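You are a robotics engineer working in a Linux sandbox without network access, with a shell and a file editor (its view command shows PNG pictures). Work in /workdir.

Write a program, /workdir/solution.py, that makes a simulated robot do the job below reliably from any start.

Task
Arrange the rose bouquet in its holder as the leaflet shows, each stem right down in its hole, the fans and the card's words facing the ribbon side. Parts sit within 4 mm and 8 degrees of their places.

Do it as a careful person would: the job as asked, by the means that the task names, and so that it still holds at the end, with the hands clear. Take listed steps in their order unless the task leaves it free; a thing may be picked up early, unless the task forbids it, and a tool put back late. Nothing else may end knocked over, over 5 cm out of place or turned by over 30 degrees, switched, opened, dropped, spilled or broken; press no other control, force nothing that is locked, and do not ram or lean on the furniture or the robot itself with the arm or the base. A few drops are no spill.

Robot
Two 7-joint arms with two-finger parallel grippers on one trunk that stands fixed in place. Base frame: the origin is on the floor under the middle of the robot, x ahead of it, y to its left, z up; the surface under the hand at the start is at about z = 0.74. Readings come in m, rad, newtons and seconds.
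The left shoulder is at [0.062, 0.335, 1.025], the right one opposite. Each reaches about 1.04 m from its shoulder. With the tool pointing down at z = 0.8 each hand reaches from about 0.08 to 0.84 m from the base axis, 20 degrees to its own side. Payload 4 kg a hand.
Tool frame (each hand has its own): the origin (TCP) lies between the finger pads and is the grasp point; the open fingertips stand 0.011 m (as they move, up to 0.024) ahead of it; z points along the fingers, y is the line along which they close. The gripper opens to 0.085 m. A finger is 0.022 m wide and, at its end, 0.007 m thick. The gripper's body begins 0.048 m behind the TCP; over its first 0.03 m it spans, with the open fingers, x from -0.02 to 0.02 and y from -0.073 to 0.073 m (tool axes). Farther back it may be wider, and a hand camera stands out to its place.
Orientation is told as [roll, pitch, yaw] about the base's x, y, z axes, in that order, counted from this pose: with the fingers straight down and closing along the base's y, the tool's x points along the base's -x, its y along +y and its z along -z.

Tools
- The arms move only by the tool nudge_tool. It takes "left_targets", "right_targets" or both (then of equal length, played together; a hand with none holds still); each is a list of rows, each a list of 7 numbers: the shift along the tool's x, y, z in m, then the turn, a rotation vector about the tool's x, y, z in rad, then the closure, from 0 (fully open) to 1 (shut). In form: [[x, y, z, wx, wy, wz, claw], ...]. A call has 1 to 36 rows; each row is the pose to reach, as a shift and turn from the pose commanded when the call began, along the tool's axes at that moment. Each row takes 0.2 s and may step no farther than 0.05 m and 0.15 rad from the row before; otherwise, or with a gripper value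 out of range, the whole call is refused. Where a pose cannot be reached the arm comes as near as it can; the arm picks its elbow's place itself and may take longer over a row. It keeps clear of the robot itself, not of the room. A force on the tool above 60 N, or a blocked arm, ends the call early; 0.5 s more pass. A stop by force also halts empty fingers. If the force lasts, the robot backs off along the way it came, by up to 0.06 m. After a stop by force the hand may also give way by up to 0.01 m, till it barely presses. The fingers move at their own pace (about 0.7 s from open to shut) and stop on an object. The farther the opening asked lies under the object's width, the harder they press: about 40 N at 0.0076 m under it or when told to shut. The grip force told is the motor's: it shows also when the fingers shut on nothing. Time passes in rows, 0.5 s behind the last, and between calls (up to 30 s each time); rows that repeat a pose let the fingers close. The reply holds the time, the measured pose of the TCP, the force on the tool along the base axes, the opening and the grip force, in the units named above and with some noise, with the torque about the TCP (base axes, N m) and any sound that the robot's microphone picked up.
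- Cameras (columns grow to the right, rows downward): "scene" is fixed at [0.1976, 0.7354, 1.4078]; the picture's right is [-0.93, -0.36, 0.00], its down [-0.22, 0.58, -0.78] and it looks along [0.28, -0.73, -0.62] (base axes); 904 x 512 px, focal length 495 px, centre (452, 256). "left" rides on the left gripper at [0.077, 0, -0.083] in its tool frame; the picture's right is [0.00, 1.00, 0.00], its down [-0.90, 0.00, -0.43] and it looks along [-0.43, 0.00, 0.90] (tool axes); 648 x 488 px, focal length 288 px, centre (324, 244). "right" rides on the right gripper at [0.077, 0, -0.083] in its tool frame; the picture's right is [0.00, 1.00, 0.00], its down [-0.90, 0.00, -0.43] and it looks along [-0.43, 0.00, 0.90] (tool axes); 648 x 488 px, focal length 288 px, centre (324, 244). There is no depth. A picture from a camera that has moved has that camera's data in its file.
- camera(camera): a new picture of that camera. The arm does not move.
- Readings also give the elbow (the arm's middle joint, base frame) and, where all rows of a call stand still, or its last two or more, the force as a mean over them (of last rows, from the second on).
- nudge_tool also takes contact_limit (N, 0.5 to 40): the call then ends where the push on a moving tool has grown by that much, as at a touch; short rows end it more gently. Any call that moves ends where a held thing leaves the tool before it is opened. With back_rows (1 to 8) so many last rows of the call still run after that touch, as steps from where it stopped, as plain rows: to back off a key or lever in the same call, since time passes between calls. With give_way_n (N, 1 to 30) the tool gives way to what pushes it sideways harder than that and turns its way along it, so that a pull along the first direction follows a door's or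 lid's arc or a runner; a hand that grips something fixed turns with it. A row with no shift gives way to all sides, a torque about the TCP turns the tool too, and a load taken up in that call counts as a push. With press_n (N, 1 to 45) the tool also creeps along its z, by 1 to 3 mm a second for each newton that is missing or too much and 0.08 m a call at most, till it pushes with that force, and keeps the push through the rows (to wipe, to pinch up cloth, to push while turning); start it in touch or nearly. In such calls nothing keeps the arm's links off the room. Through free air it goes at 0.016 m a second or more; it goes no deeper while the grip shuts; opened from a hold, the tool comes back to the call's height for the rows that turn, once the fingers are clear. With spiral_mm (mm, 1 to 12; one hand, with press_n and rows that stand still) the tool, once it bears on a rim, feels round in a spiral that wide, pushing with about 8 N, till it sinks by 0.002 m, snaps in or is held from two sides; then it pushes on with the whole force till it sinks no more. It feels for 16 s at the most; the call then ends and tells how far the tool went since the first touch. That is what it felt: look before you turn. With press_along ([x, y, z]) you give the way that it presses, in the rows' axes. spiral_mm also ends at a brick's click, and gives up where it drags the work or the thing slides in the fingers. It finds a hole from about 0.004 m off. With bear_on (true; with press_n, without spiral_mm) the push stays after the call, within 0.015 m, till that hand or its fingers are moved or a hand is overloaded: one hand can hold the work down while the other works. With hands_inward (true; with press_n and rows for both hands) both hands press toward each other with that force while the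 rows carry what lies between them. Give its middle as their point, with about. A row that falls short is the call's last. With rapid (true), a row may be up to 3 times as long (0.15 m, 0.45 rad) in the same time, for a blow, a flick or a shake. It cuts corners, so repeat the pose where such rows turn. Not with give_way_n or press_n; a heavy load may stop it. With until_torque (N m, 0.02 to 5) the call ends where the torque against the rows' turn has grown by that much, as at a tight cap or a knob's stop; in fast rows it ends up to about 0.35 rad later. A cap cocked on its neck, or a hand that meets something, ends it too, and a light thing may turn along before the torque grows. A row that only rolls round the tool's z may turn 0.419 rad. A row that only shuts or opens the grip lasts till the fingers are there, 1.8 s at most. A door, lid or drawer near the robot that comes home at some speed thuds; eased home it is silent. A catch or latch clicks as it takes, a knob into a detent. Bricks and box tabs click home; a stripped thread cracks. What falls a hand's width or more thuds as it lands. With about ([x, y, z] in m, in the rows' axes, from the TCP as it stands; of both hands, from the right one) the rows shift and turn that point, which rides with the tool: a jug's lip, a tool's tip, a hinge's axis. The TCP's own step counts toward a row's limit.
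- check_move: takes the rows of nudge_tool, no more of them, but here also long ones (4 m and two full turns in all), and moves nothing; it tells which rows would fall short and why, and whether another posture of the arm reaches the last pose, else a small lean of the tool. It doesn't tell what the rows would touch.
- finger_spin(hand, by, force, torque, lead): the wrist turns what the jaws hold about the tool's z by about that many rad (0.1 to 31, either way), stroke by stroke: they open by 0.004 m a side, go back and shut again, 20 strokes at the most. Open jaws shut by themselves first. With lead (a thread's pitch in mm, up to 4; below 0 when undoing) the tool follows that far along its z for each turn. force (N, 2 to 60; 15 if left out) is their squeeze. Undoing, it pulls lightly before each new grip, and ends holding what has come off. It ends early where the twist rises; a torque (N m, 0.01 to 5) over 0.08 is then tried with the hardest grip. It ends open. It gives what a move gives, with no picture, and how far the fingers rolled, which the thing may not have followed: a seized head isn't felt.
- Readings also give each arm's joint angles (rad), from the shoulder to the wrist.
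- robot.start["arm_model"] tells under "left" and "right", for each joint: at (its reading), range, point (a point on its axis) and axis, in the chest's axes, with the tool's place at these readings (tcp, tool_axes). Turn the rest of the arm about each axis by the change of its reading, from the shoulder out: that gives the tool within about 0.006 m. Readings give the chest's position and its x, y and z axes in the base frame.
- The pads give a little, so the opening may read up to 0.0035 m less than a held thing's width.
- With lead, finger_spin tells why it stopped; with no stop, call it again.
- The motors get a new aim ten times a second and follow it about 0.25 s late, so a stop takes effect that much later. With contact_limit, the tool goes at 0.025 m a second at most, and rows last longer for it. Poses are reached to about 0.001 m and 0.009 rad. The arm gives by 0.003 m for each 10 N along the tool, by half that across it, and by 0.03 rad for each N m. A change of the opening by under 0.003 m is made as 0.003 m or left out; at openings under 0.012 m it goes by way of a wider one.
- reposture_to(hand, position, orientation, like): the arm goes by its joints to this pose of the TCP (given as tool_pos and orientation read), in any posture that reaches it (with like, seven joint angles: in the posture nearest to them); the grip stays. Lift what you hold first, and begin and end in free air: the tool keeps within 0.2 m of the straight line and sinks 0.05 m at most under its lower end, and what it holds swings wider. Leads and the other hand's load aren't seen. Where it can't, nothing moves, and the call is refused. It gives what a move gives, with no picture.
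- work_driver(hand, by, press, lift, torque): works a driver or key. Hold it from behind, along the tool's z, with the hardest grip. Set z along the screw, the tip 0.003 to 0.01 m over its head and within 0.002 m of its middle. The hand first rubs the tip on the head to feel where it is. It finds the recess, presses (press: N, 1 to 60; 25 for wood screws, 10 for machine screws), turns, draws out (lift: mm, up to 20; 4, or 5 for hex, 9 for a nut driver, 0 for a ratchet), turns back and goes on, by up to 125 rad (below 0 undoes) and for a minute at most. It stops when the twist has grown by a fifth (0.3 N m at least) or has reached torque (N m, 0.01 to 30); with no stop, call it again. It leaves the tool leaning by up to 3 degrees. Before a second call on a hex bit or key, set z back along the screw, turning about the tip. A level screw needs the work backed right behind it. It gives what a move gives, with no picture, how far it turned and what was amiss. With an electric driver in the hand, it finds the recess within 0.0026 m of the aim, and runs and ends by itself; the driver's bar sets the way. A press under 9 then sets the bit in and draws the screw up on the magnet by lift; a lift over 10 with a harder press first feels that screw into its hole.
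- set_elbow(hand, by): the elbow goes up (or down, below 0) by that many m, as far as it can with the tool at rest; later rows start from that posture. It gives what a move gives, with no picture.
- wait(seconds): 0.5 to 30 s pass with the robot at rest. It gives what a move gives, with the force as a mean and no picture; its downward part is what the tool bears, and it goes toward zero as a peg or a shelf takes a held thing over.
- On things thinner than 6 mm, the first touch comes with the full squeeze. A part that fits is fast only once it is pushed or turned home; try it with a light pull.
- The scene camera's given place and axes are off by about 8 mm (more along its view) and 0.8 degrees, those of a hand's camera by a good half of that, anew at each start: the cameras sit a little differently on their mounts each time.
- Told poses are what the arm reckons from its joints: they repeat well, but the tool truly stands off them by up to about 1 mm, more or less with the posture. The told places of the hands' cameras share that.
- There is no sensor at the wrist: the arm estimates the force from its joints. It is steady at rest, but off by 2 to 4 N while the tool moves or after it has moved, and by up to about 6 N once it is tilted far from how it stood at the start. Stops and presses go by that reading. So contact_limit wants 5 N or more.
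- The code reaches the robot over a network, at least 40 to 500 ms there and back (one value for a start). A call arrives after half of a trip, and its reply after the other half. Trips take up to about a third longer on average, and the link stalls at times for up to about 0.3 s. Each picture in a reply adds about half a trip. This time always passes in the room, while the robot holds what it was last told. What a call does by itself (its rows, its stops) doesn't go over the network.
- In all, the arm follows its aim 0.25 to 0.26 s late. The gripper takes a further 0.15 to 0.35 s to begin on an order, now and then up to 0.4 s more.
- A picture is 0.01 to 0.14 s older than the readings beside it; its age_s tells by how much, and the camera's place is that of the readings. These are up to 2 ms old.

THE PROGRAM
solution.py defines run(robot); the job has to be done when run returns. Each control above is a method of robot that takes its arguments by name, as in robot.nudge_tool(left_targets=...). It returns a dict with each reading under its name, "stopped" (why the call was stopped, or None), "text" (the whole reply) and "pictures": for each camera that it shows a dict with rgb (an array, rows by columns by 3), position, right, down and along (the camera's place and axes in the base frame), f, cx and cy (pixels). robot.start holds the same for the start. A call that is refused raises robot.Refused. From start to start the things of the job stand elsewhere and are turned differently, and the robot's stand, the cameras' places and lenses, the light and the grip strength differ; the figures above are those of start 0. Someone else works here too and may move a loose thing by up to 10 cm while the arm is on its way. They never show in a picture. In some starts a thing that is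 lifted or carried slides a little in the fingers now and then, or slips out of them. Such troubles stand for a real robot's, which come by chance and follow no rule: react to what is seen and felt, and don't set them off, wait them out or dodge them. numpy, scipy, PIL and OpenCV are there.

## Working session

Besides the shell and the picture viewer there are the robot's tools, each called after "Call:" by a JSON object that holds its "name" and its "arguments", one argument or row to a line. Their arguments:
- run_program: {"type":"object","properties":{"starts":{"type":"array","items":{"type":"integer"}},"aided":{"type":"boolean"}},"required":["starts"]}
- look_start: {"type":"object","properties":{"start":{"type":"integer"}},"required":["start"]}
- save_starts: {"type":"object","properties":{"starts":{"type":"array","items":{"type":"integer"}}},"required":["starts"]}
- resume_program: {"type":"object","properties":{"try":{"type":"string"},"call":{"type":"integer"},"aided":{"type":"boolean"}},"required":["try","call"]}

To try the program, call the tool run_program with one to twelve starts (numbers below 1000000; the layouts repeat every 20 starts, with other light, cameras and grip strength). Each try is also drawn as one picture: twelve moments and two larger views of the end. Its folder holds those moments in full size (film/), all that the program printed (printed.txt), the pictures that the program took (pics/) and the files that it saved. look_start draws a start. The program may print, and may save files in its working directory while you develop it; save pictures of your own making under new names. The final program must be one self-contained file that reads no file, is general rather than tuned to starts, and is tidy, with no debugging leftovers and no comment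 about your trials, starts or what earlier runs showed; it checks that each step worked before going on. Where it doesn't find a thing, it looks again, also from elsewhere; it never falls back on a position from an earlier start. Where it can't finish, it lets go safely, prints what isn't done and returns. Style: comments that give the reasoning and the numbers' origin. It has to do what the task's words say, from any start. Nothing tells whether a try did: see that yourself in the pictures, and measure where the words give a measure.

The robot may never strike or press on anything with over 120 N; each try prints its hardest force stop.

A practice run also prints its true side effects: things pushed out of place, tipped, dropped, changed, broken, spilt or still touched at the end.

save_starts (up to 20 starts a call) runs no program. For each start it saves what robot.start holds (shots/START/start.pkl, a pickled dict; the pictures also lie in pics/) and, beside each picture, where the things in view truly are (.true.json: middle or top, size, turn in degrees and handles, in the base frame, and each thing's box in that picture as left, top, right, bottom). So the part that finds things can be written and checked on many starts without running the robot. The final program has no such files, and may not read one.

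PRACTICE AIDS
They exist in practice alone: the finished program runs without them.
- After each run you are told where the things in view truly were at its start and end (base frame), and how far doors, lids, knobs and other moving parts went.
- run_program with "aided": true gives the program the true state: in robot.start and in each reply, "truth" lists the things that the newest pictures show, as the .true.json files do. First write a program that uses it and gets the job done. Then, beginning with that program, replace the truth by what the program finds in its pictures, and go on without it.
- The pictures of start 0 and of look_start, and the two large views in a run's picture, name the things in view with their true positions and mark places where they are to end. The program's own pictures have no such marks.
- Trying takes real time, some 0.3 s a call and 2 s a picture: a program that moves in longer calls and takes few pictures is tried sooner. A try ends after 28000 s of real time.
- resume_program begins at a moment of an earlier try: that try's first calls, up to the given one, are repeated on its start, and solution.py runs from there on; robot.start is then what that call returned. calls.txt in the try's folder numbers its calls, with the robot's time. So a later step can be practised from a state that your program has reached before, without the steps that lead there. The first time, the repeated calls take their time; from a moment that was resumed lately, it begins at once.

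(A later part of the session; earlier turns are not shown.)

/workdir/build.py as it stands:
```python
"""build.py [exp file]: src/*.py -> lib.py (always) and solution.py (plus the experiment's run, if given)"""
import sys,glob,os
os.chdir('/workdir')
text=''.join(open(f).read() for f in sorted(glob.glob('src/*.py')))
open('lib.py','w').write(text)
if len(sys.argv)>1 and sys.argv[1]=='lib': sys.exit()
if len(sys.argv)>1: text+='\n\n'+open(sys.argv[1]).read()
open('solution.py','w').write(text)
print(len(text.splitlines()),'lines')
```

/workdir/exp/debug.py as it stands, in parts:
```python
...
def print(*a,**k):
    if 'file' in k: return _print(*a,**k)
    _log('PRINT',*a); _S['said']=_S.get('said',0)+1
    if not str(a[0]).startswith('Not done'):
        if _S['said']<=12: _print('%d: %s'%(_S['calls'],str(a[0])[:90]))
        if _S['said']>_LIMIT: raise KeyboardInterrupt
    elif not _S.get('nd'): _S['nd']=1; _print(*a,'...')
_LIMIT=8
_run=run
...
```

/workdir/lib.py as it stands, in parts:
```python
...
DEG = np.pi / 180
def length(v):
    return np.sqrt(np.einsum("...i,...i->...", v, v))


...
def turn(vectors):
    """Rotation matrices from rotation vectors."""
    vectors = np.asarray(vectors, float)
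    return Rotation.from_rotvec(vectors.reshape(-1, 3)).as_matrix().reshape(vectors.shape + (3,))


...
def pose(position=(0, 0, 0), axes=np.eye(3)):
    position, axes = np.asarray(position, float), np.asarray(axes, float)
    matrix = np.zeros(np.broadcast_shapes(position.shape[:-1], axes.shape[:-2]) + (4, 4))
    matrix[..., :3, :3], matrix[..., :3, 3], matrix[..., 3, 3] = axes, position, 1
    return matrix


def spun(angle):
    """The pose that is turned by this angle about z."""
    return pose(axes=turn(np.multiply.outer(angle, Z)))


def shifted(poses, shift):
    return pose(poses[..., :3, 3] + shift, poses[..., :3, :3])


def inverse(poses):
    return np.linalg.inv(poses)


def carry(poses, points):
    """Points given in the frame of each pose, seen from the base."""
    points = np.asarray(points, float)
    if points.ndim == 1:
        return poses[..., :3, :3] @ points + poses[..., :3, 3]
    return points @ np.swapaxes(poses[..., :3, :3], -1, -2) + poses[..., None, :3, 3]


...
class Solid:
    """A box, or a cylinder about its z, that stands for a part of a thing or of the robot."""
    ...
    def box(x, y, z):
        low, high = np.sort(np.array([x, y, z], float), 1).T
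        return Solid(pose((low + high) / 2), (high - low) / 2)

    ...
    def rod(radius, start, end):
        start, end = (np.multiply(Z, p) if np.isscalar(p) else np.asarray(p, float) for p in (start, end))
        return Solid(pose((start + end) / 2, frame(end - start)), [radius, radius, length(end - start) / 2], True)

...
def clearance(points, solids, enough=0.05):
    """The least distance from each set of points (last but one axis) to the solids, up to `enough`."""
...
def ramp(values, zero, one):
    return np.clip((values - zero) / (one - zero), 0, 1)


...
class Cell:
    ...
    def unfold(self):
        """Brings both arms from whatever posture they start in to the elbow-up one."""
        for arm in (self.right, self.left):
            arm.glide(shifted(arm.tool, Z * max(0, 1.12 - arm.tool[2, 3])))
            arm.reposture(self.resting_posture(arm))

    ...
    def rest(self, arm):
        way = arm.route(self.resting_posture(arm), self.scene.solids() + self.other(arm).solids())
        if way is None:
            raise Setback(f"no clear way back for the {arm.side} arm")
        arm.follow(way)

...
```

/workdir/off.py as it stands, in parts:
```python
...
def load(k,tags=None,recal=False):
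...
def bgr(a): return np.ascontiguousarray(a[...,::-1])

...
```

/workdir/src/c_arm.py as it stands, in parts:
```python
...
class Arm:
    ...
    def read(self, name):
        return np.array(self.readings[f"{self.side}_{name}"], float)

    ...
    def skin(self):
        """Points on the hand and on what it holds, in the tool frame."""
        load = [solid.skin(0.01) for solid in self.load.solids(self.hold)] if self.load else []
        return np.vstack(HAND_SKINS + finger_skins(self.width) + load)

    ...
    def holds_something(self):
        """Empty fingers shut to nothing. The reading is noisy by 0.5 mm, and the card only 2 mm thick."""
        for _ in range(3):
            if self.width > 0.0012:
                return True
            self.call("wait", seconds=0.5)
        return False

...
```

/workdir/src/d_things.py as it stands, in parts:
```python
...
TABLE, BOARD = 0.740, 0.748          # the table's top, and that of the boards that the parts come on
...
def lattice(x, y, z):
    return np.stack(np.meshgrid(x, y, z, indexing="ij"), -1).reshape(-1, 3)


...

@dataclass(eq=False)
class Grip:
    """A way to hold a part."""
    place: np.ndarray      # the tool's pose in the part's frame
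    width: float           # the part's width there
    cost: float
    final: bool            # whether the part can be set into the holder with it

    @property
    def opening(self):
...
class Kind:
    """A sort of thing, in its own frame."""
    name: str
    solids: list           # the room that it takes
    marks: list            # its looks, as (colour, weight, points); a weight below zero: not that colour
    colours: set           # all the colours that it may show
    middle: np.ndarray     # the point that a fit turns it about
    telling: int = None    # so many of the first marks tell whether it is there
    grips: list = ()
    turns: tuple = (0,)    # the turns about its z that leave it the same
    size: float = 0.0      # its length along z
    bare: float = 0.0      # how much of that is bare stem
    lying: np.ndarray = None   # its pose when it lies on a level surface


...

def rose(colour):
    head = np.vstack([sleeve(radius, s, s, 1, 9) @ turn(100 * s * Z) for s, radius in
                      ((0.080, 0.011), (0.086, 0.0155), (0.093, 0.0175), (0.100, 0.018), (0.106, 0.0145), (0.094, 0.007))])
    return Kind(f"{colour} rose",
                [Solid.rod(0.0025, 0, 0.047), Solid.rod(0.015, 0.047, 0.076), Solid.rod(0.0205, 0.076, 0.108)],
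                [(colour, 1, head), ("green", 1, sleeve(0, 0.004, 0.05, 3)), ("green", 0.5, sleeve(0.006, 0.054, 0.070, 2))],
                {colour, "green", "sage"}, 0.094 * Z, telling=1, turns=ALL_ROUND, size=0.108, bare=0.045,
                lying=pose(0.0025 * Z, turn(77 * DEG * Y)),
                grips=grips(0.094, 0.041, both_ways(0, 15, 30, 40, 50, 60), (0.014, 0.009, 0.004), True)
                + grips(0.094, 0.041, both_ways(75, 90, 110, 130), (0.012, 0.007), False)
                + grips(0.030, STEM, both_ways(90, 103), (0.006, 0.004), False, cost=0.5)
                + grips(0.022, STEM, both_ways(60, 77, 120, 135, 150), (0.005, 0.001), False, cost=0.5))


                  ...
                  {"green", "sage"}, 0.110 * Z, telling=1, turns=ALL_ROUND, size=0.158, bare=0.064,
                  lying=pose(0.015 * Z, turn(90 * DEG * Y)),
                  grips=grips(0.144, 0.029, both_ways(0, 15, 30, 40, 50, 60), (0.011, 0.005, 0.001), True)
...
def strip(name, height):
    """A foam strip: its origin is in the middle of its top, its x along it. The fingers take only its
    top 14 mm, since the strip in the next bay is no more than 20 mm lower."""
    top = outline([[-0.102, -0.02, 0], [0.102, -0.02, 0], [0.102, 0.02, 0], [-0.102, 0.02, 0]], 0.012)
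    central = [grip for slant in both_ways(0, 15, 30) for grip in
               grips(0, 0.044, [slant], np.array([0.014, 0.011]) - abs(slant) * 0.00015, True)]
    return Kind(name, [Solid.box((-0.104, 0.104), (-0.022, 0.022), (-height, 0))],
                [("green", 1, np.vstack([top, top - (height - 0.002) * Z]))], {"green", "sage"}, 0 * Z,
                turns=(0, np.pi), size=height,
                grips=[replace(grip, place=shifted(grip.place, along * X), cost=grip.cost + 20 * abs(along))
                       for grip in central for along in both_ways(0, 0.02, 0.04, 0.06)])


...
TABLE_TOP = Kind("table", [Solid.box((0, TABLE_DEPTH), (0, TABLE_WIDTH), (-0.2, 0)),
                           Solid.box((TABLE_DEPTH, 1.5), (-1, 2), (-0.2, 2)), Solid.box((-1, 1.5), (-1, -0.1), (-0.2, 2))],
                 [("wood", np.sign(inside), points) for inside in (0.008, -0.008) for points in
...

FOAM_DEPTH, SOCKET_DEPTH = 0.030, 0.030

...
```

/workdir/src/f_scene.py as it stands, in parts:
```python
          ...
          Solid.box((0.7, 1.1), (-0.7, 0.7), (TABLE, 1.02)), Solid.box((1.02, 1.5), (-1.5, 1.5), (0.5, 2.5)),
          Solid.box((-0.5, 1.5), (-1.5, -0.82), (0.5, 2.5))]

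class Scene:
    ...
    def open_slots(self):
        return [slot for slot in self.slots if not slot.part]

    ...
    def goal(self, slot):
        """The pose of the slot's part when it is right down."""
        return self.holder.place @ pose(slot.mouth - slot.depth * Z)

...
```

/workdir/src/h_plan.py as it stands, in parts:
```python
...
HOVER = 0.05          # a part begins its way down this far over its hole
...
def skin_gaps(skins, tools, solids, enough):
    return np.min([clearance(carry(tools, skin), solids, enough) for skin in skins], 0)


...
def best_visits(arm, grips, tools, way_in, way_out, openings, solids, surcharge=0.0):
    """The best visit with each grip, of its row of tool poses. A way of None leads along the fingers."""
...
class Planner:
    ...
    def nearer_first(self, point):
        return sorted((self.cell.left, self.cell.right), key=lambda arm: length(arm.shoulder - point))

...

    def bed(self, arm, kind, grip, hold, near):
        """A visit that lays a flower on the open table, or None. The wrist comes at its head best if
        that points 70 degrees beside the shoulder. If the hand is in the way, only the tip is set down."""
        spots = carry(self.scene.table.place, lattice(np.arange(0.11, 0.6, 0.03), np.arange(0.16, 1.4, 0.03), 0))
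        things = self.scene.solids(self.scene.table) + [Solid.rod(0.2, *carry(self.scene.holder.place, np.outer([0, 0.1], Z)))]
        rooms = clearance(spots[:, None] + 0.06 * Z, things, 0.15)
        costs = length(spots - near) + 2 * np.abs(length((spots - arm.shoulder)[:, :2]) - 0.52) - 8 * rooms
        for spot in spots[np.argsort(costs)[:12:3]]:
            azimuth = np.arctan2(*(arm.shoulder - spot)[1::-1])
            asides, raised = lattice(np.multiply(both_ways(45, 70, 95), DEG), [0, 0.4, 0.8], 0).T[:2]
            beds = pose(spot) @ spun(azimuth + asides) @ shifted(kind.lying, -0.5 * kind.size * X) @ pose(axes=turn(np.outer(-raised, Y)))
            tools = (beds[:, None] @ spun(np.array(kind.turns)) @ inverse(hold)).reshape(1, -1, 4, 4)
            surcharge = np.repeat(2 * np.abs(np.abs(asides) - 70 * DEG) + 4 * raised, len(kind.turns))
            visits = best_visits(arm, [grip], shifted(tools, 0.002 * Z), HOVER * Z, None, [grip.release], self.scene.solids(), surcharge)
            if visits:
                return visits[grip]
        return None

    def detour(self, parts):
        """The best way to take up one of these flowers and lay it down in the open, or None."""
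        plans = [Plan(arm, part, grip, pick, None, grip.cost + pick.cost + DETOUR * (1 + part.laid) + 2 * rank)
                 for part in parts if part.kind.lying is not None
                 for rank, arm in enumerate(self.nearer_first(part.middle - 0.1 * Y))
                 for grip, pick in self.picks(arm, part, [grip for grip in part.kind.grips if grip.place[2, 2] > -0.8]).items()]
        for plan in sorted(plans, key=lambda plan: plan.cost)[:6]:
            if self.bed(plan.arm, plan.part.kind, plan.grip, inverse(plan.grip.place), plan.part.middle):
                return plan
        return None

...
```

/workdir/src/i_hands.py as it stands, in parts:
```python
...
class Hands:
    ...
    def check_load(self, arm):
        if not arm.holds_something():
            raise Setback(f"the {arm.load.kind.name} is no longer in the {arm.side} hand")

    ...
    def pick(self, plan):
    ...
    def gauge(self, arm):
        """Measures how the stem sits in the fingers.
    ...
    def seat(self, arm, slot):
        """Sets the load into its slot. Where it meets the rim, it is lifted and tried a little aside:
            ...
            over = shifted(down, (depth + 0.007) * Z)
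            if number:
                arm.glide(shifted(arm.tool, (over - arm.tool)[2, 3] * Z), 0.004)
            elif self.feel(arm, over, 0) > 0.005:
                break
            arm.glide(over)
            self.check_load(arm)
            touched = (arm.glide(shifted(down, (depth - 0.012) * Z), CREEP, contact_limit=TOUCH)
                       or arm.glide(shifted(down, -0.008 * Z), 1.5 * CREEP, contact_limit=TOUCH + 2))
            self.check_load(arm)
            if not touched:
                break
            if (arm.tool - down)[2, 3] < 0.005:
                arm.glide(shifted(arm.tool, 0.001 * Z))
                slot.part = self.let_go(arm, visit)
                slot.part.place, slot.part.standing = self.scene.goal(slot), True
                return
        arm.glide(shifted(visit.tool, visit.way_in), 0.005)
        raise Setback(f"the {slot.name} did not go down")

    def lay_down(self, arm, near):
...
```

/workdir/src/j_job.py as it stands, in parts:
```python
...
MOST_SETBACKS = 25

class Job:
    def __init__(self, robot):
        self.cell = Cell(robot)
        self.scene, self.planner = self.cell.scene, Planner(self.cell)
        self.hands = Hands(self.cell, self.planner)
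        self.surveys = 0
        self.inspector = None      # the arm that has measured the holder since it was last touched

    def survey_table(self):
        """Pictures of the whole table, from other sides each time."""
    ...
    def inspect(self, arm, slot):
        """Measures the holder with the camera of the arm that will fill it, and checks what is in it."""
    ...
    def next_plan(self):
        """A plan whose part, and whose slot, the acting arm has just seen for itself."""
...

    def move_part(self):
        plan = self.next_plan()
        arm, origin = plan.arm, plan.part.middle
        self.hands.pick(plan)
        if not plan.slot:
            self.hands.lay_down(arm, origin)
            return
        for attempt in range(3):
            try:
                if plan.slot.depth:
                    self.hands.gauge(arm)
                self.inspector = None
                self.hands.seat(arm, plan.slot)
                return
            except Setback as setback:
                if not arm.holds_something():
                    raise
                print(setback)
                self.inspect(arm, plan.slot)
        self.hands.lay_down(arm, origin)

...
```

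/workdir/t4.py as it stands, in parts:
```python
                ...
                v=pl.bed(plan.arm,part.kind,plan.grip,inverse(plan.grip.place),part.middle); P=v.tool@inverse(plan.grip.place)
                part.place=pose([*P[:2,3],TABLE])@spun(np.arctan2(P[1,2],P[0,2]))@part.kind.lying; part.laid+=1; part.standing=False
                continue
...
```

```bash
cd /workdir && ls runs/016_start28 runs/016_start28/film | head -40; cat runs/016_start28/printed.txt | head -30; grep -n "seat" -A22 runs/016_start28/trace.txt | sed -n 60,130p | cut -c1-200
```

```text
runs/016_start28:
calls.txt
film
film.png
log.pkl
pics
printed.txt
solution.py
trace.txt

runs/016_start28/film:
00_0s.png
01_40s.png
02_66s.png
03_112s.png
04_148s.png
05_210s.png
06_268s.png
07_374s.png
08_463s.png
09_637s.png
10_746s.png
11_859s.png
140: the fingers shut to 0 mm on the medium strip
261: the pink rose in hole 1 of the front row did not go down
295: the pink rose in hole 1 of the front row did not go down
328: the pink rose in hole 1 of the front row did not go down
386: the white rose in hole 2 of the front row did not go down
420: the white rose in hole 2 of the front row did not go down
454: the white rose in hole 2 of the front row did not go down
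469: the right arm was stopped on its way: stopped in row 4 (right hand): the arm was blocked; 
515: the white rose in hole 2 of the front row did not go down
ABORTED
real 386 cpu 58 pics 106
126- 218  327.5   < follow_holder moved False [0.1s]
127- 218  327.5   < measure_holes holde@[0.459 0.063 0.775] t0 s0.56 err[-1.1 -0.1  0. ] tt0 3:[0.8 0.2] 4:[0.7 0.5] 5:[ 0.1 -0. ] 6:[1.1 0.2] 7:[ 0.4 -0.2] 8:[0.3 0.4] 9:[-0.1  0.5] 10:[ 0.3 -0.3] 11
128- 218  327.5  > look_closely right pink @[ 0.353 -0.278  0.802] t2 s0.92 err[ 0.1 -0.6 -0. ] tt2
129- 229  340.8   > take_stock pics [223, 226, 229]
130- 229  340.8   < take_stock 14 loose
131-                    red r@[ 0.439 -0.347  0.802] t1 s0.73 err[ 1.5 -0.5 -0. ] tt2
132-                    pink @[ 0.353 -0.277  0.802] t1 s0.85 err[ 0.1 -0.2 -0. ] tt2
133-                    white@[ 0.362 -0.354  0.802] t1 s0.87 err[ 0.7  0.  -0. ] tt2
134-                    white@[ 0.429 -0.268  0.802] t2 s0.76 err[-0.8  0.7 -0. ] tt2 [0.1s]
135- 229  340.8  > choose 3
136- 229  340.8  < choose right pink @[ 0.353 -0.277  0.802] t1 s0.85 err[ 0.1 -0.2 -0. ] tt2 slant 0 w0.041 cost 0.3 -> pink rose in hole 1 of the front row [3.7s]
137- 229  340.8  > pick pink rose [ 0.352  -0.2777  0.85  ]
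--
146: 251  383.8  > seat pink rose in hole 1 of the front row goal [ 0.4186 -0.0021  0.76  ]
147- 256  395.7      r nudge 6.0 [ 0.4189 -0.0002  0.8998] F [-0.6  0.1  0.2] w41.2 g29 
148- 257  396.6      r nudge 6.0 [ 0.4192 -0.0006  0.8986] F [0.8 0.  0.2] w41.2 g29 
149- 259  401.9      r nudge 6.0 [ 0.4196 -0.0003  0.8801] F [ 0.5 -0.5 -0.5] w41.2 g29 
150- 260  405.6      r nudge 8.0 [ 0.4192 -0.0006  0.8554] F [0.4 0.7 2.3] w41.2 g28 
151: 261  409.9   ! SETBACK seat the pink rose in hole 1 of the front row did not go down
152- 261  409.9  PRINT the pink rose in hole 1 of the front row did not go down
153- 261  409.9  > inspect right
154- 270  422.6      r repos  [ 0.4622 -0.0012  0.9399] F [-1.4 -0.5 -0.3] w41.2 g29 
155- 271  422.6   > follow_holder pics [264, 267, 271]
156- 271  422.6   < follow_holder moved False [0.1s]
157- 271  422.6   < measure_holes holde@[0.459 0.063 0.775] t0 s0.56 err[-1.3  0.2  0. ] tt0 3:[0.2 0.4] 4:[-0.2  0.6] 5:[-0.4  0.7] 6:[1.3 0.3] 7:[ 0.9 -0. ] 8:[0.4 0.2] 9:[0.3 0.2] 10:[ 0.9 -0.1] 11
158- 271  422.6  > gauge 
159- 283  439.4   < find_held 0.93 pics [277, 279, 281, 283] [0.1s]
160- 283  439.4  < gauge tip [-0.3 -0.3 -0. ] tilt [ 1.1 -0.8] pink @[ 0.358 -0.205  0.872] t1 s0.00 err[0.8 0.1 0. ] tt1 [0.6s]
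161: 283  439.4  > seat pink rose in hole 1 of the front row goal [ 0.4176 -0.0015  0.76  ]
162- 290  453.3      r nudge 6.0 [ 0.4198 -0.0019  0.8985] F [0.2 0.2 0.5] w41.2 g29 
163- 291  454.3      r nudge 6.0 [ 0.4196 -0.001   0.8999] F [-0.4 -0.7 -1.6] w41.2 g29 
164- 293  459.2      r nudge 6.0 [ 0.4201 -0.0018  0.8797] F [ 0.3  0.2 -1.2] w41.2 g29 
165- 294  462.9      r nudge 8.0 [ 0.4203 -0.0018  0.8553] F [ 0.3 -0.8  1.1] w41.2 g28 
166: 295  467.2   ! SETBACK seat the pink rose in hole 1 of the front row did not go down
167- 295  467.2  PRINT the pink rose in hole 1 of the front row did not go down
168- 295  467.2  > inspect right
169- 304  477.4   > follow_holder pics [298, 301, 304]
170- 304  477.4   < follow_holder moved False [0.1s]
171- 304  477.4   < measure_holes holde@[0.459 0.064 0.775] t0 s0.56 err[-1.4  0.7  0. ] tt0 3:[1.1 0.7] 4:[0.7 0.8] 5:[0.4 0.7] 6:[ 1.1 -0.6] 7:[ 0.8 -0.1] 8:[0.5 0.5] 9:[0.1 0. ] 10:[ 0.5 -0.2] 11:[
172- 304  477.4  > gauge 
173- 316  494.3   < find_held 0.93 pics [310, 312, 314, 316] [0.1s]
174- 316  494.3  < gauge tip [-0.6 -0.4 -0.5] tilt [ 1.3 -0.5] pink @[ 0.358 -0.205  0.871] t1 s0.00 err[ 0.7  0.8 -1. ] tt1 [0.6s]
175: 316  494.3  > seat pink rose in hole 1 of the front row goal [ 0.4179 -0.0003  0.76  ]
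176- 323  508.0      r nudge 6.0 [ 0.4197 -0.0003  0.8992] F [-0.4  0.6 -0.1] w41.2 g29 
177- 324  509.0      r nudge 6.0 [ 0.4198 -0.0003  0.8995] F [-0.1  0.3 -0.3] w41.2 g29 
178- 326  514.0      r nudge 6.0 [0.4197 0.0005 0.8803] F [1.3 1.  0.7] w41.2 g29 
179- 327  517.8      r nudge 8.0 [ 0.4204 -0.0007  0.8554] F [-1.  -1.   2.1] w41.2 g29 
180: 328  522.1   ! SETBACK seat the pink rose in hole 1 of the front row did not go down
181- 328  522.1  PRINT the pink rose in hole 1 of the front row did not go down
182- 328  522.1  > inspect right
183- 337  532.2   > follow_holder pics [331, 334, 337]
184- 337  532.2   < follow_holder moved False [0.1s]
185- 337  532.2   < measure_holes holde@[0.459 0.064 0.775] t0 s0.56 err[-1.1  0.8  0. ] tt0 3:[1.3 1. ] 4:[0.9 1. ] 5:[0.5 1. ] 6:[ 1.2 -0.3] 7:[0.8 0.2] 8:[0.4 0.6] 9:[-0.1  0.1] 10:[0.6 0.1] 11:[-0
186- 337  532.2  > lay_down 
187- 340  540.0      r nudge 6.0 [ 0.5205 -0.526   0.8226] F [0.1 0.4 0.5] w41.2 g29 
188- 341  543.1      r nudge 6.0 [ 0.5221 -0.5269  0.802 ] F [ 0.2  0.6 -0.3] w41.2 g29 
189- 341  543.1   > let_go off [ 0.4 -0.7 -2.5] mm
190- 342  544.5       r nudge  [ 0.5219 -0.5263  0.8021] F [0.2 0.2 0.4] w46.4 g0 
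191- 343  547.2  > choose 5
192- 343  547.2  < choose right white@[ 0.362 -0.354  0.802] t1 s0.87 err[ 0.7  0.  -0. ] tt2 slant 0 w0.041 cost 0.0 -> white rose in hole 2 of the front row [2.4s]
193- 343  547.2  > look_closely right white@[ 0.362 -0.354  0.802] t1 s0.87 err[ 0.7  0.  -0. ] tt2
194- 346  556.3      r repos  [ 0.3237 -0.3933  0.9976] F [-0.6 -1.2  0. ] w46.4 g0 
195- 353  566.2      r repos  [ 0.37   -0.3714  1.0059] F [-0.3  0.6 -1.6] w46.4 g0 
196- 354  566.2   > take_stock pics [347, 350, 354]
197- 354  566.2   < take_stock 14 loose
198-                    red r@[ 0.437 -0.346  0.802] t2 s0.88 err[-0.7  0.8 -0. ] tt2
199-                    white@[ 0.361 -0.354  0.802] t1 s0.83 err[ 0.2 -0.2 -0. ] tt2
200-                    white@[ 0.429 -0.269  0.802] t2 s0.58 err[-0.7  0.2 -0. ] tt2 [0.1s]
201- 354  566.2  > choose 2
202- 354  566.2  < choose right white@[ 0.361 -0.354  0.802] t1 s0.83 err[ 0.2 -0.2 -0. ] tt2 slant 0 w0.041 cost 0.0 -> white rose in hole 2 of the front row [2.4s]
--
```

View /workdir/start0/pics/000_scene.png

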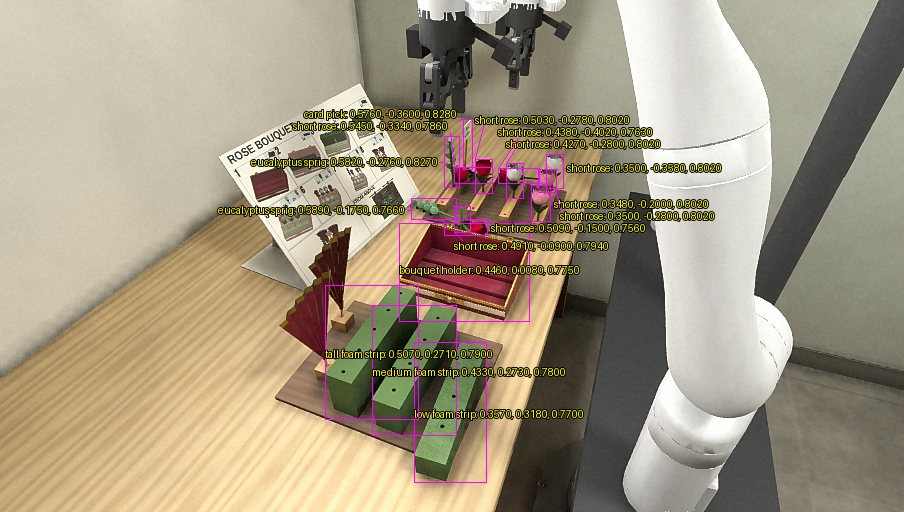

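```bash
cd /workdir && sed -n 255,264p runs/016_start28/calls.txt | cut -c1-160; sed -n 455,471p runs/016_start28/calls.txt | cut -c1-160; grep -n "lay_down" -A12 runs/016_start28/trace.txt | sed -n 14,30p | cut -c1-220
cat > exp/depth.py <<'EOF'
def run(robot):
    r=robot.start
    def show(r): print(np.round(r['right_tool_pos'],4),np.round(r['right_wrist_force'],1),round(r['right_gripper_width'],4),r.get('stopped'),[ (t['centre'],t.get('tilt')) for t in r.get('truth',[]) if 'rose' in t['name'] and abs(t['centre'][1])<0.05])
    show(r)
    for i in range(12):
        r=robot.nudge_tool(right_targets=[[0,0,0.002,0,0,0,1]]*4)
        show(r)
        if r['right_wrist_force'][2]>14: break
    r=robot.camera(camera='right'); print([ (t['centre'],t.get('tilt')) for t in r.get('truth',[]) if 'rose' in t['name'] and abs(t['centre'][1])<0.05])
EOF
python3 build.py exp/depth.py
```

```text
255 392.6 s nudge_tool
256 395.7 s nudge_tool
257 396.6 s nudge_tool
258 397.7 s nudge_tool
259 401.9 s nudge_tool
260 405.6 s nudge_tool
261 409.9 s nudge_tool
262 410.4 s check_move
263 412.8 s nudge_tool
264 412.8 s camera
455 746.4 s check_move
456 748.8 s nudge_tool
457 748.9 s camera
458 749.0 s check_move
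459 752.9 s nudge_tool
460 753.0 s camera
461 753.1 s check_move
462 756.0 s nudge_tool
463 756.2 s camera
464 757.8 s check_move
465 762.9 s nudge_tool
466 763.0 s check_move
467 767.5 s nudge_tool
468 767.6 s check_move
469 770.7 s nudge_tool
470 773.4 s check_move
471 777.6 s nudge_tool
--
253: 463  756.0  > lay_down 
254- 469  770.7      r nudge  [ 0.3344 -0.5836  0.9381] F [-2.2  0.7  2.5] w40.4 g29 stopped in row 4 (right hand): the arm was blocked; the commanded pose
255: 469  770.7   ! SETBACK lay_down the right arm was stopped on its way: stopped in row 4 (right hand): the arm was blocked; the commanded pose is now the measured one
256- 469  770.7  PRINT the right arm was stopped on its way: stopped in row 4 (right hand): the arm was blocked; the commanded pose is now the measured one
257- 469  770.7  > choose 4
258- 469  770.7  < choose right white@[ 0.429 -0.269  0.802] t2 s0.58 err[-0.7  0.2 -0. ] tt2 slant 0 w0.041 cost 0.0 -> white rose in hole 2 of the front row [2.3s]
259- 469  770.7  > look_closely right white@[ 0.429 -0.269  0.802] t2 s0.58 err[-0.7  0.2 -0. ] tt2
260- 480  789.4      r repos  [ 0.3662 -0.3401  0.9767] F [-1.2 -1.6 -0.7] w40.0 g28 
261- 481  789.4   > take_stock pics [474, 477, 481]
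262- 481  789.4   < take_stock 13 loose
263-                    red r@[ 0.511 -0.258  0.802] t4 s0.90 err[ 0.7  1.1 -0.1] tt4
264-                    red r@[ 0.501 -0.184  0.802] t2 s0.88 err[-0.3  0.7 -0. ] tt2
265-                    red r@[ 0.438 -0.346  0.802] t2 s0.81 err[ 1.   0.7 -0. ] tt2
266-                    white@[ 0.43  -0.269  0.802] t1 s0.80 err[ 0.2  0.2 -0. ] tt2 [0.2s]
267- 481  789.4  > choose 1
1938 lines
```

Call:
{"name": "resume_program", "arguments": {
  "try": "016_start28",
  "call": 260,
  "aided": true
}}

```text
start 28: the program ran to its end; ended at 412 s after 6 calls; force stops 0; side effects: bouquet pink1 is still touched; picture: runs/017_start28/film.png
truly, at the start (base frame, m): bouquet holder middle [0.46, 0.063, 0.775], turned 10.0 degrees; low foam strip middle [0.343, 0.341, 0.77], turned -89.0 degrees; medium foam strip middle [0.417, 0.341, 0.78], turned -89.0 degrees; tall foam strip middle [0.491, 0.342, 0.79], turned -89.0 degrees; short rose middle [0.306, -0.166, 0.755], turned 21.0 degrees; short rose middle [0.353, -0.277, 0.802], turned -84.0 degrees; short rose middle [0.361, -0.354, 0.802], turned -84.0 degrees; short rose middle [0.369, -0.063, 0.756], turned 86.0 degrees; short rose middle [0.43, -0.269, 0.802], turned -84.0 degrees; short rose middle [0.438, -0.347, 0.802], turned -84.0 degrees; short rose middle [0.501, -0.185, 0.802], turned -84.0 degrees; short rose middle [0.51, -0.259, 0.802], turned -81.0 degrees; short rose middle [0.531, -0.27, 0.805], turned -59.0 degrees; eucalyptus sprig middle [0.58, -0.175, 0.827], turned -84.0 degrees; eucalyptus sprig middle [0.587, -0.253, 0.827], turned -84.0 degrees; card pick middle [0.59, -0.332, 0.828], turned -84.0 degrees
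truly, at the end (base frame, m): bouquet holder middle [0.46, 0.063, 0.775], turned 10.0 degrees; low foam strip middle [0.47, 0.007, 0.766], turned -170.0 degrees; medium foam strip middle [0.462, 0.055, 0.778], turned -170.0 degrees; tall foam strip middle [0.453, 0.103, 0.788], turned 9.0 degrees; short rose middle [0.306, -0.166, 0.755], turned 21.0 degrees; short rose middle [0.419, -0.001, 0.805], turned -47.0 degrees; short rose middle [0.361, -0.354, 0.802], turned -84.0 degrees; short rose middle [0.369, -0.063, 0.756], turned 86.0 degrees; short rose middle [0.43, -0.269, 0.802], turned -84.0 degrees; short rose middle [0.438, -0.347, 0.802], turned -84.0 degrees; short rose middle [0.501, -0.185, 0.802], turned -84.0 degrees; short rose middle [0.51, -0.259, 0.802], turned -81.0 degrees; short rose middle [0.531, -0.27, 0.805], turned -59.0 degrees; eucalyptus sprig middle [0.58, -0.175, 0.827], turned -84.0 degrees; eucalyptus sprig middle [0.587, -0.253, 0.827], turned -84.0 degrees; card pick middle [0.59, -0.332, 0.828], turned -84.0 degrees
[ 4.190e-01 -3.000e-04  8.553e-01] [0.4 0.7 2.3] 0.0412 None [([0.419, -0.002, 0.808], 0)]
[ 4.191e-01 -4.000e-04  8.543e-01] [0.1 0.3 4.7] 0.0412 None [([0.419, -0.002, 0.806], 0)]
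[ 4.187e-01 -4.000e-04  8.536e-01] [0.9 0.2 7. ] 0.0412 None [([0.419, -0.002, 0.806], 0)]
[ 0.4183 -0.      0.8532] [-1.2 -0.7  9.6] 0.0412 None [([0.419, -0.001, 0.805], 1)]
[4.189e-01 2.000e-04 8.527e-01] [-1.5 -0.6 12.8] 0.0412 None [([0.419, -0.001, 0.805], 1)]
[4.194e-01 4.000e-04 8.525e-01] [-1.6 -0.8 14.8] 0.0412 None [([0.419, -0.001, 0.805], 1)]
[([0.419, -0.001, 0.805], 1)]
```

```bash
cd /workdir && cat > t7.py <<'EOF'
from t4 import *
def stream(f):
    out=[]
    with open(f,'rb') as h:
        while True:
            try: out.append(pickle.load(h))
            except Exception: return out
if __name__=='__main__':
    L=stream('runs/016_start28/log.pkl')
    st=[l for l in L if l['what']=='choose'][-1]['state']
    print(st['furn'][0])
    ims=[]
    for k in (8,0,3,5):
        s=pickle.load(open(f'shots/{k}/start.pkl','rb')); ims.append(bgr(s['pictures']['scene']['rgb']))
    cv2.imwrite('tmp/a.png',np.vstack([np.hstack(ims[:2]),np.hstack(ims[2:])]))
EOF
python3 t7.py
```

```text
('table', array([[ 1.    , -0.0043, -0.    ,  0.2617],
       [ 0.0043,  1.    ,  0.    , -0.7166],
       [-0.    , -0.    ,  1.    ,  0.74  ],
       [ 0.    ,  0.    ,  0.    ,  1.    ]]), 0.9155919878834755, False, 0)
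```

View /workdir/tmp/a.png

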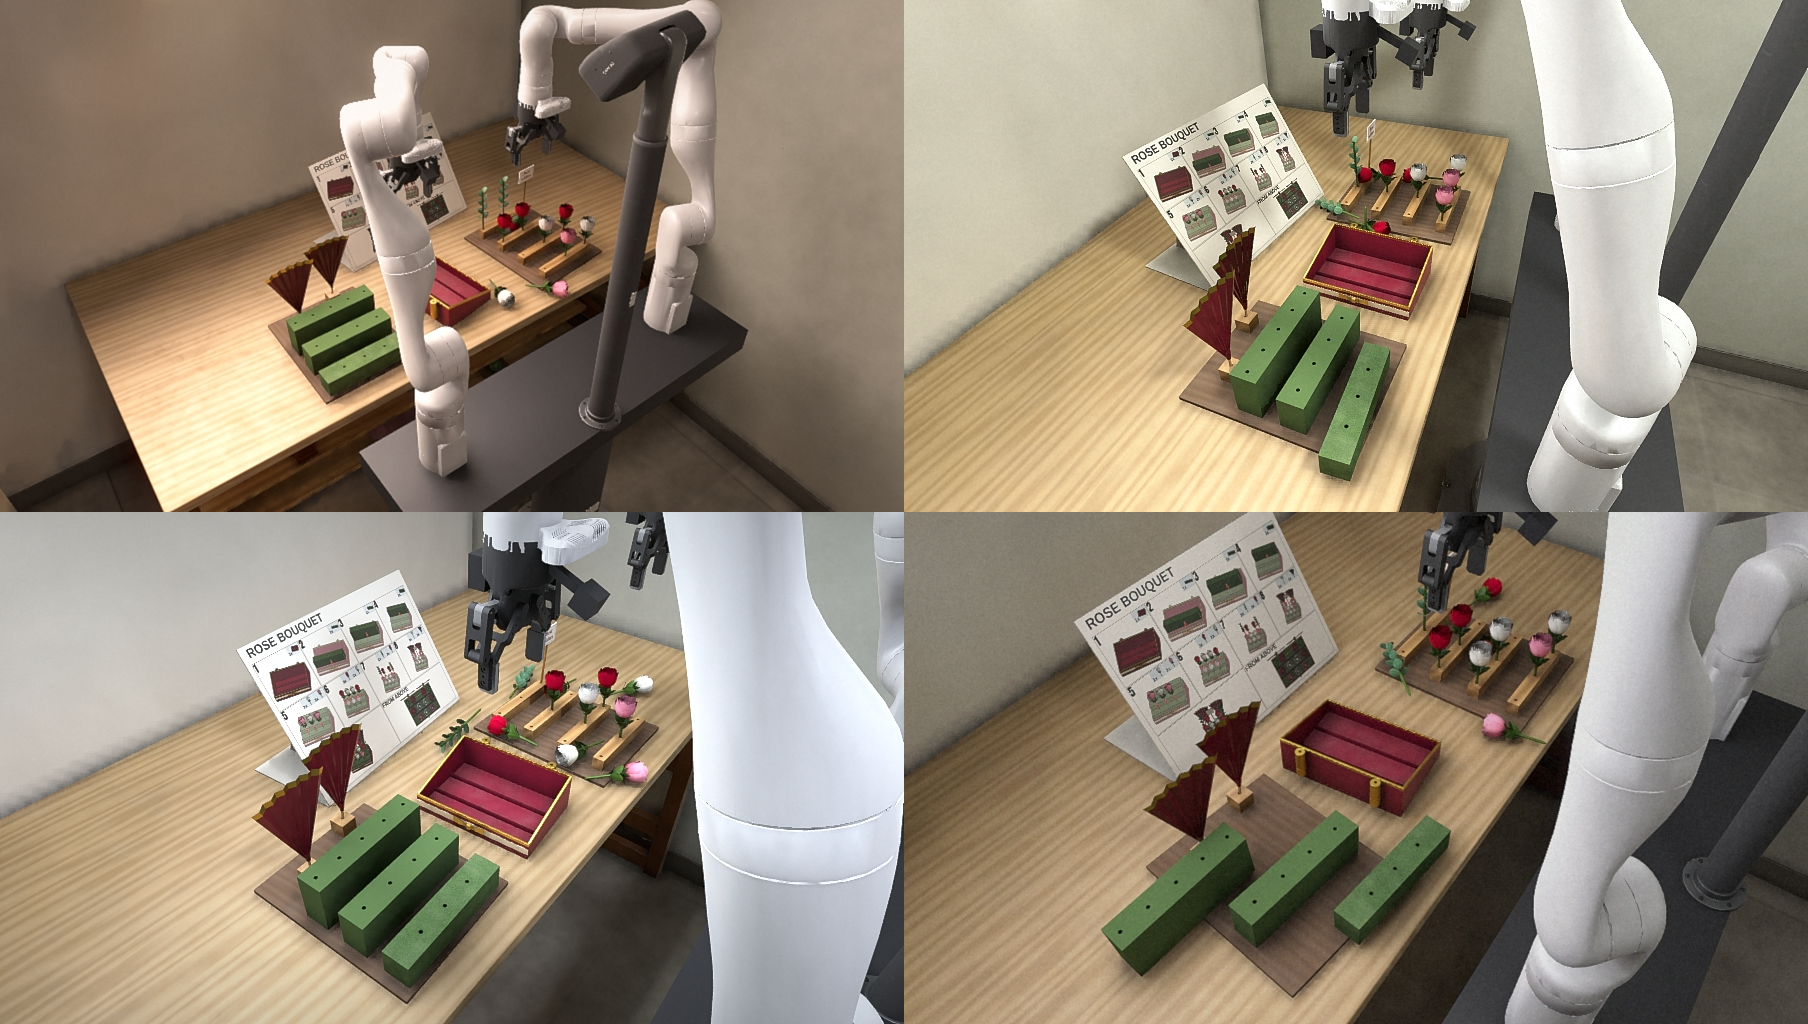

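```bash
cd /workdir && cat > t8.py <<'EOF'
from t7 import *
def ray(p,u,v):
    d=np.array(p['along'])+np.array(p['right'])*(u-p['cx'])/p['f']+np.array(p['down'])*(v-p['cy'])/p['f']; return np.array(p['position']),d
def lev(p,u,v,z):
    e,d=ray(p,u,v); return e+d*(z-e[2])/d[2]
ims=[]
for k in (8,0,3,1,2,4,6,7):
    s=pickle.load(open(f'shots/{k}/start.pkl','rb')); p=s['pictures']['scene']
    F=pickle.load(open(f'tmp/found{k+20}.pkl','rb')); T=F[0][1]
    im=bgr((255*(p['rgb']/255)**0.7).astype(np.uint8))
    def pr(P):
        d=P-np.array(p['position']); return (int(p['cx']+p['f']*d@p['right']/(d@p['along'])),int(p['cy']+p['f']*d@p['down']/(d@p['along'])))
    for off,c in ((0,(0,255,0)),(-0.05,(0,255,255)),(-0.1,(0,0,255))):
        for x in np.arange(-0.9,0.83,0.05): cv2.circle(im,pr(carry(T,[x,off,-0.74])),1,c,-1)
        for z in np.arange(0,0.5,0.03): cv2.circle(im,pr(carry(T,[0.825,off,z])),1,c,-1)
    ims.append(im[:,300:])
    print(k,T[:3,3])
cv2.imwrite('tmp/a.png',np.vstack([np.hstack(ims[:3]),np.hstack(ims[3:6])]))
EOF
python3 t8.py
```

```text
8 [ 0.2609 -0.716   0.74  ]
0 [ 0.2613 -0.7722  0.74  ]
3 [ 0.3591 -0.7683  0.74  ]
1 [ 0.3109 -0.8723  0.74  ]
2 [ 0.2605 -0.8171  0.74  ]
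4 [ 0.2114 -0.8694  0.74  ]
6 [ 0.311  -0.8746  0.74  ]
7 [ 0.2592 -0.8254  0.74  ]
```

View /workdir/tmp/a.png

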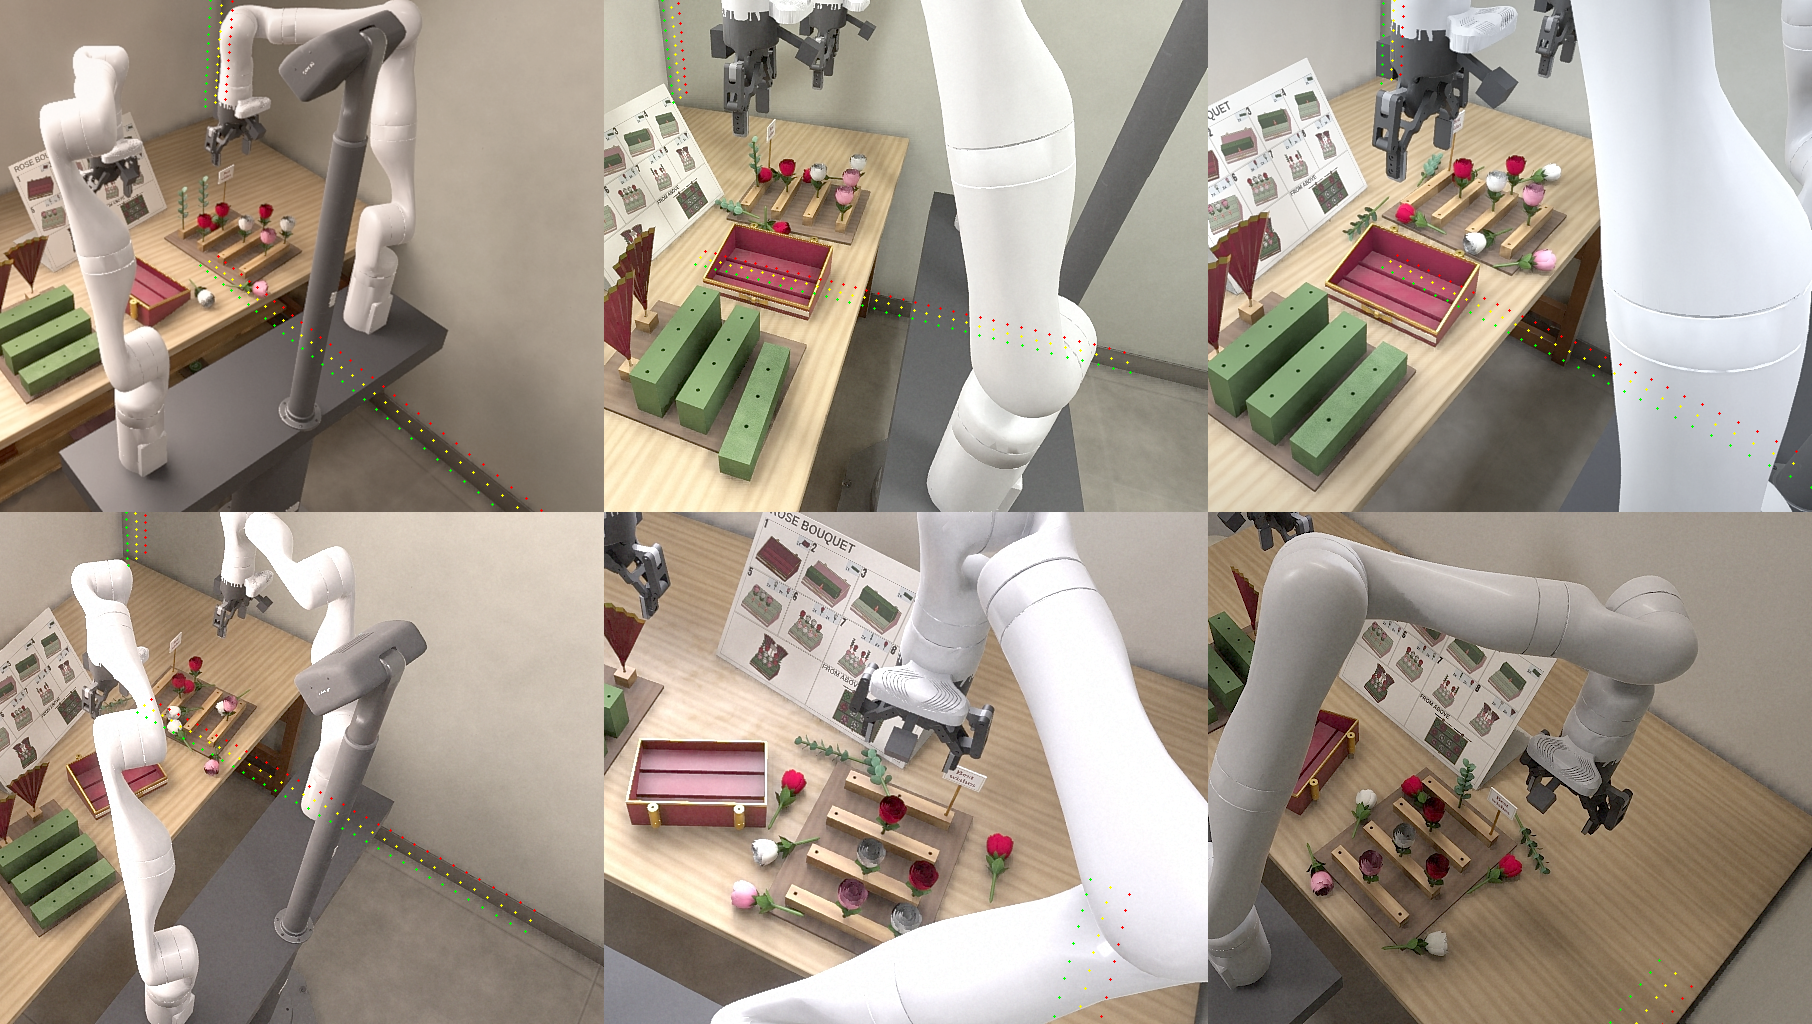

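```bash
cd /workdir
python3 - <<'EOF'
import re
def sub(f,a,b,n=1):
    s=open(f).read(); assert s.count(a)>=1,(f,a); open(f,'w').write(s.replace(a,b) if n==0 else s.replace(a,b,n))
sub('src/d_things.py',"Solid.box((-1, 1.5), (-1, -0.1), (-0.2, 2))","Solid.box((-1, 1.5), (-1, 0), (-0.2, 2))")
sub('src/d_things.py',"FOAM_DEPTH, SOCKET_DEPTH = 0.030, 0.030","FOAM_DEPTH, SOCKET_DEPTH = 0.038, 0.030")
sub('src/f_scene.py',"(-1.5, -0.82)","(-1.5, -0.63)")
sub('src/i_hands.py',"shifted(down, -0.008 * Z)","shifted(down, -BEYOND * Z)")
sub('src/i_hands.py',"CREEP = ","BEYOND = 0.008\nCREEP = ")
# beds
sub('src/d_things.py',"    lying: np.ndarray = None   # its pose when it lies on a level surface\n","    beds: list = ()        # (pose, cost) of the ways to put it down on a spot whose x points at the shoulder\n")
sub('src/d_things.py',"                lying=pose(0.0025 * Z, turn(77 * DEG * Y)),\n","                beds=flower_beds(pose([-0.054, 0, 0.0025], turn(77 * DEG * Y))),\n")
sub('src/d_things.py',"lying=pose(0.015 * Z, turn(90 * DEG * Y)),","beds=flower_beds(pose([-0.079, 0, 0.015], turn(90 * DEG * Y))),")
sub('src/d_things.py',"def rose(colour):",'''def flower_beds(lying):
    """The wrist comes at a lying flower best if its head points 70 degrees beside the shoulder. Where
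    the hand is in the way, only the tip is set down, with the head raised."""
    return [(spun(aside * DEG) @ lying @ pose(axes=turn(-raised * Y)), abs(abs(aside) - 70) / 30 + 4 * raised)
            for aside in both_ways(45, 70, 95) for raised in (0, 0.4, 0.8)]


def rose(colour):''')
sub('src/d_things.py',"turns=(0, np.pi), size=height,\n","turns=(0, np.pi), size=height, beds=[(spun(yaw * DEG) @ pose(height * Z), 0) for yaw in range(0, 180, 30)],\n")
s=open('src/h_plan.py').read()
a=s.index('    def bed('); b=s.index('    def detour(')
s=s[:a]+'''    def bed(self, arm, kind, grip, hold, near):
        """A visit that puts a part down on the open table, or None."""
        if not kind.beds:
            return None
        spots = carry(self.scene.table.place, lattice(np.arange(0.11, 0.6, 0.03), np.arange(0.16, 1.4, 0.03), 0))
        things = self.scene.solids(self.scene.table) + [Solid.rod(0.2, *carry(self.scene.holder.place, np.outer([0, 0.1], Z)))]
        rooms = clearance(spots[:, None] + 0.06 * Z, things + self.scene.table.solids()[1:], 0.15)
        costs = length(spots - near) + 2 * np.abs(length((spots - arm.shoulder)[:, :2]) - 0.52) - 8 * rooms
        beds, bed_costs = map(np.array, zip(*kind.beds))
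        solids = self.scene.solids()
        for spot in spots[np.argsort(costs)[:12:3]]:
            places = pose(spot + 0.002 * Z) @ spun(np.arctan2(*(arm.shoulder - spot)[1::-1])) @ beds
            tools = (places[:, None] @ spun(np.array(kind.turns)) @ inverse(hold)).reshape(1, -1, 4, 4)
            gaps = skin_gaps([solid.skin(0.02) for solid in kind.solids], places, things, 0.04)
            surcharge = np.repeat(bed_costs + np.where(gaps > 0.01, 2 * ramp(gaps, 0.04, 0.01), np.inf), len(kind.turns))
            visits = best_visits(arm, [grip], tools, HOVER * Z, None, [grip.release], solids, surcharge)
            if visits:
                return visits[grip]
        return None

'''+s[b:]
s=s.replace("if part.kind.lying is not None","if part.kind.beds and part.kind not in STRIPS")
open('src/h_plan.py','w').write(s)
sub('t4.py',"part.place=pose([*P[:2,3],TABLE])@spun(np.arctan2(P[1,2],P[0,2]))@part.kind.lying","B=part.kind.beds[0][0]; part.place=pose([*P[:2,3],TABLE+B[2,3]],turn((np.arctan2(P[1,2],P[0,2])-np.arctan2(B[1,2],B[0,2]))*Z)@B[:3,:3])")
s=open('src/j_job.py').read()
a=s.index('    def move_part(');b=s.index('def run(')
s=s[:a]+'''    def take_next(self):
        plan = self.next_plan()
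        self.errand = Errand(plan.slot, plan.part.middle)
        self.hands.pick(plan)

    def deliver(self, arm):
        """Brings the load to its slot. After three vain attempts it is put down, to be gripped anew."""
        errand = self.errand
        self.hands.check_load(arm)
        errand.attempts += 1
        if not errand.slot or (errand.attempts > 3 and arm.load.kind.beds):
            self.hands.lay_down(arm, errand.origin)
            return
        if self.inspector is not arm:
            self.inspect(arm, errand.slot)
        if errand.slot.depth:
            self.hands.gauge(arm)
        self.inspector = None
        self.hands.seat(arm, errand.slot)

    def do(self):
        self.cell.unfold()
        setbacks = 0
        while setbacks < MOST_SETBACKS:
            try:
                loaded = [arm for arm in (self.cell.left, self.cell.right) if arm.load]
                if not self.scene.holder:
                    self.survey_table()
                elif loaded:
                    self.deliver(loaded[0])
                elif self.scene.open_slots():
                    self.take_next()
                elif not self.inspector:
                    self.inspect(self.planner.nearer_first(self.scene.holder.middle)[0], self.scene.slots[1])
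                else:
                    break
            except Setback as setback:
                print(setback)
                setbacks += 1
                for arm in (self.cell.left, self.cell.right):
                    if arm.load and not arm.holds_something():
                        arm.load = None
        for arm in (self.cell.left, self.cell.right):
            self.cell.rest(arm)
        for slot in self.scene.open_slots():
            print(f"Not done: the {slot.name}")


'''+s[b:]
s=s.replace("class Job:",'''@dataclass
class Errand:
    """What is to become of the part in the hand."""
    slot: Slot
    origin: np.ndarray
    attempts: int = 0


class Job:''').replace("        self.surveys = 0\n","        self.surveys = 0\n        self.errand = None\n")
open('src/j_job.py','w').write(s)
sub('src/i_hands.py',"slot.part.place, slot.part.standing = self.scene.goal(slot), True","slot.part.place, slot.part.standing, slot.part.score = self.scene.goal(slot), True, 1.0")
sub('exp/debug.py',"_LIMIT=8","_LIMIT=8; BEYOND=0.03")
EOF
python3 build.py exp/debug.py && timeout 300 python3 t4.py 25 28
```

```text
2053 lines
25 pi16_L50:2.3 re15_R50:1.4 ~re14_sR-120:3.5 re14_R60:2.1 ~eu6_R90:3.2 eu6_R60:3.3 33
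28 ~pi16_R-110:2.9 ~pi16_R-75:5.0 pi16_R-40:2.1 ~wh14_R-75:3.2 wh14_R-40:3.5 ~~eu6R-40:3.4 ~re15_sR120:3.6 re15_R60:2.1 ~eu6_R-90:5.0 ~eu6_R-90:7.6 ~eu6_R-90:10.0 eu6_R-40:2.1 45
```

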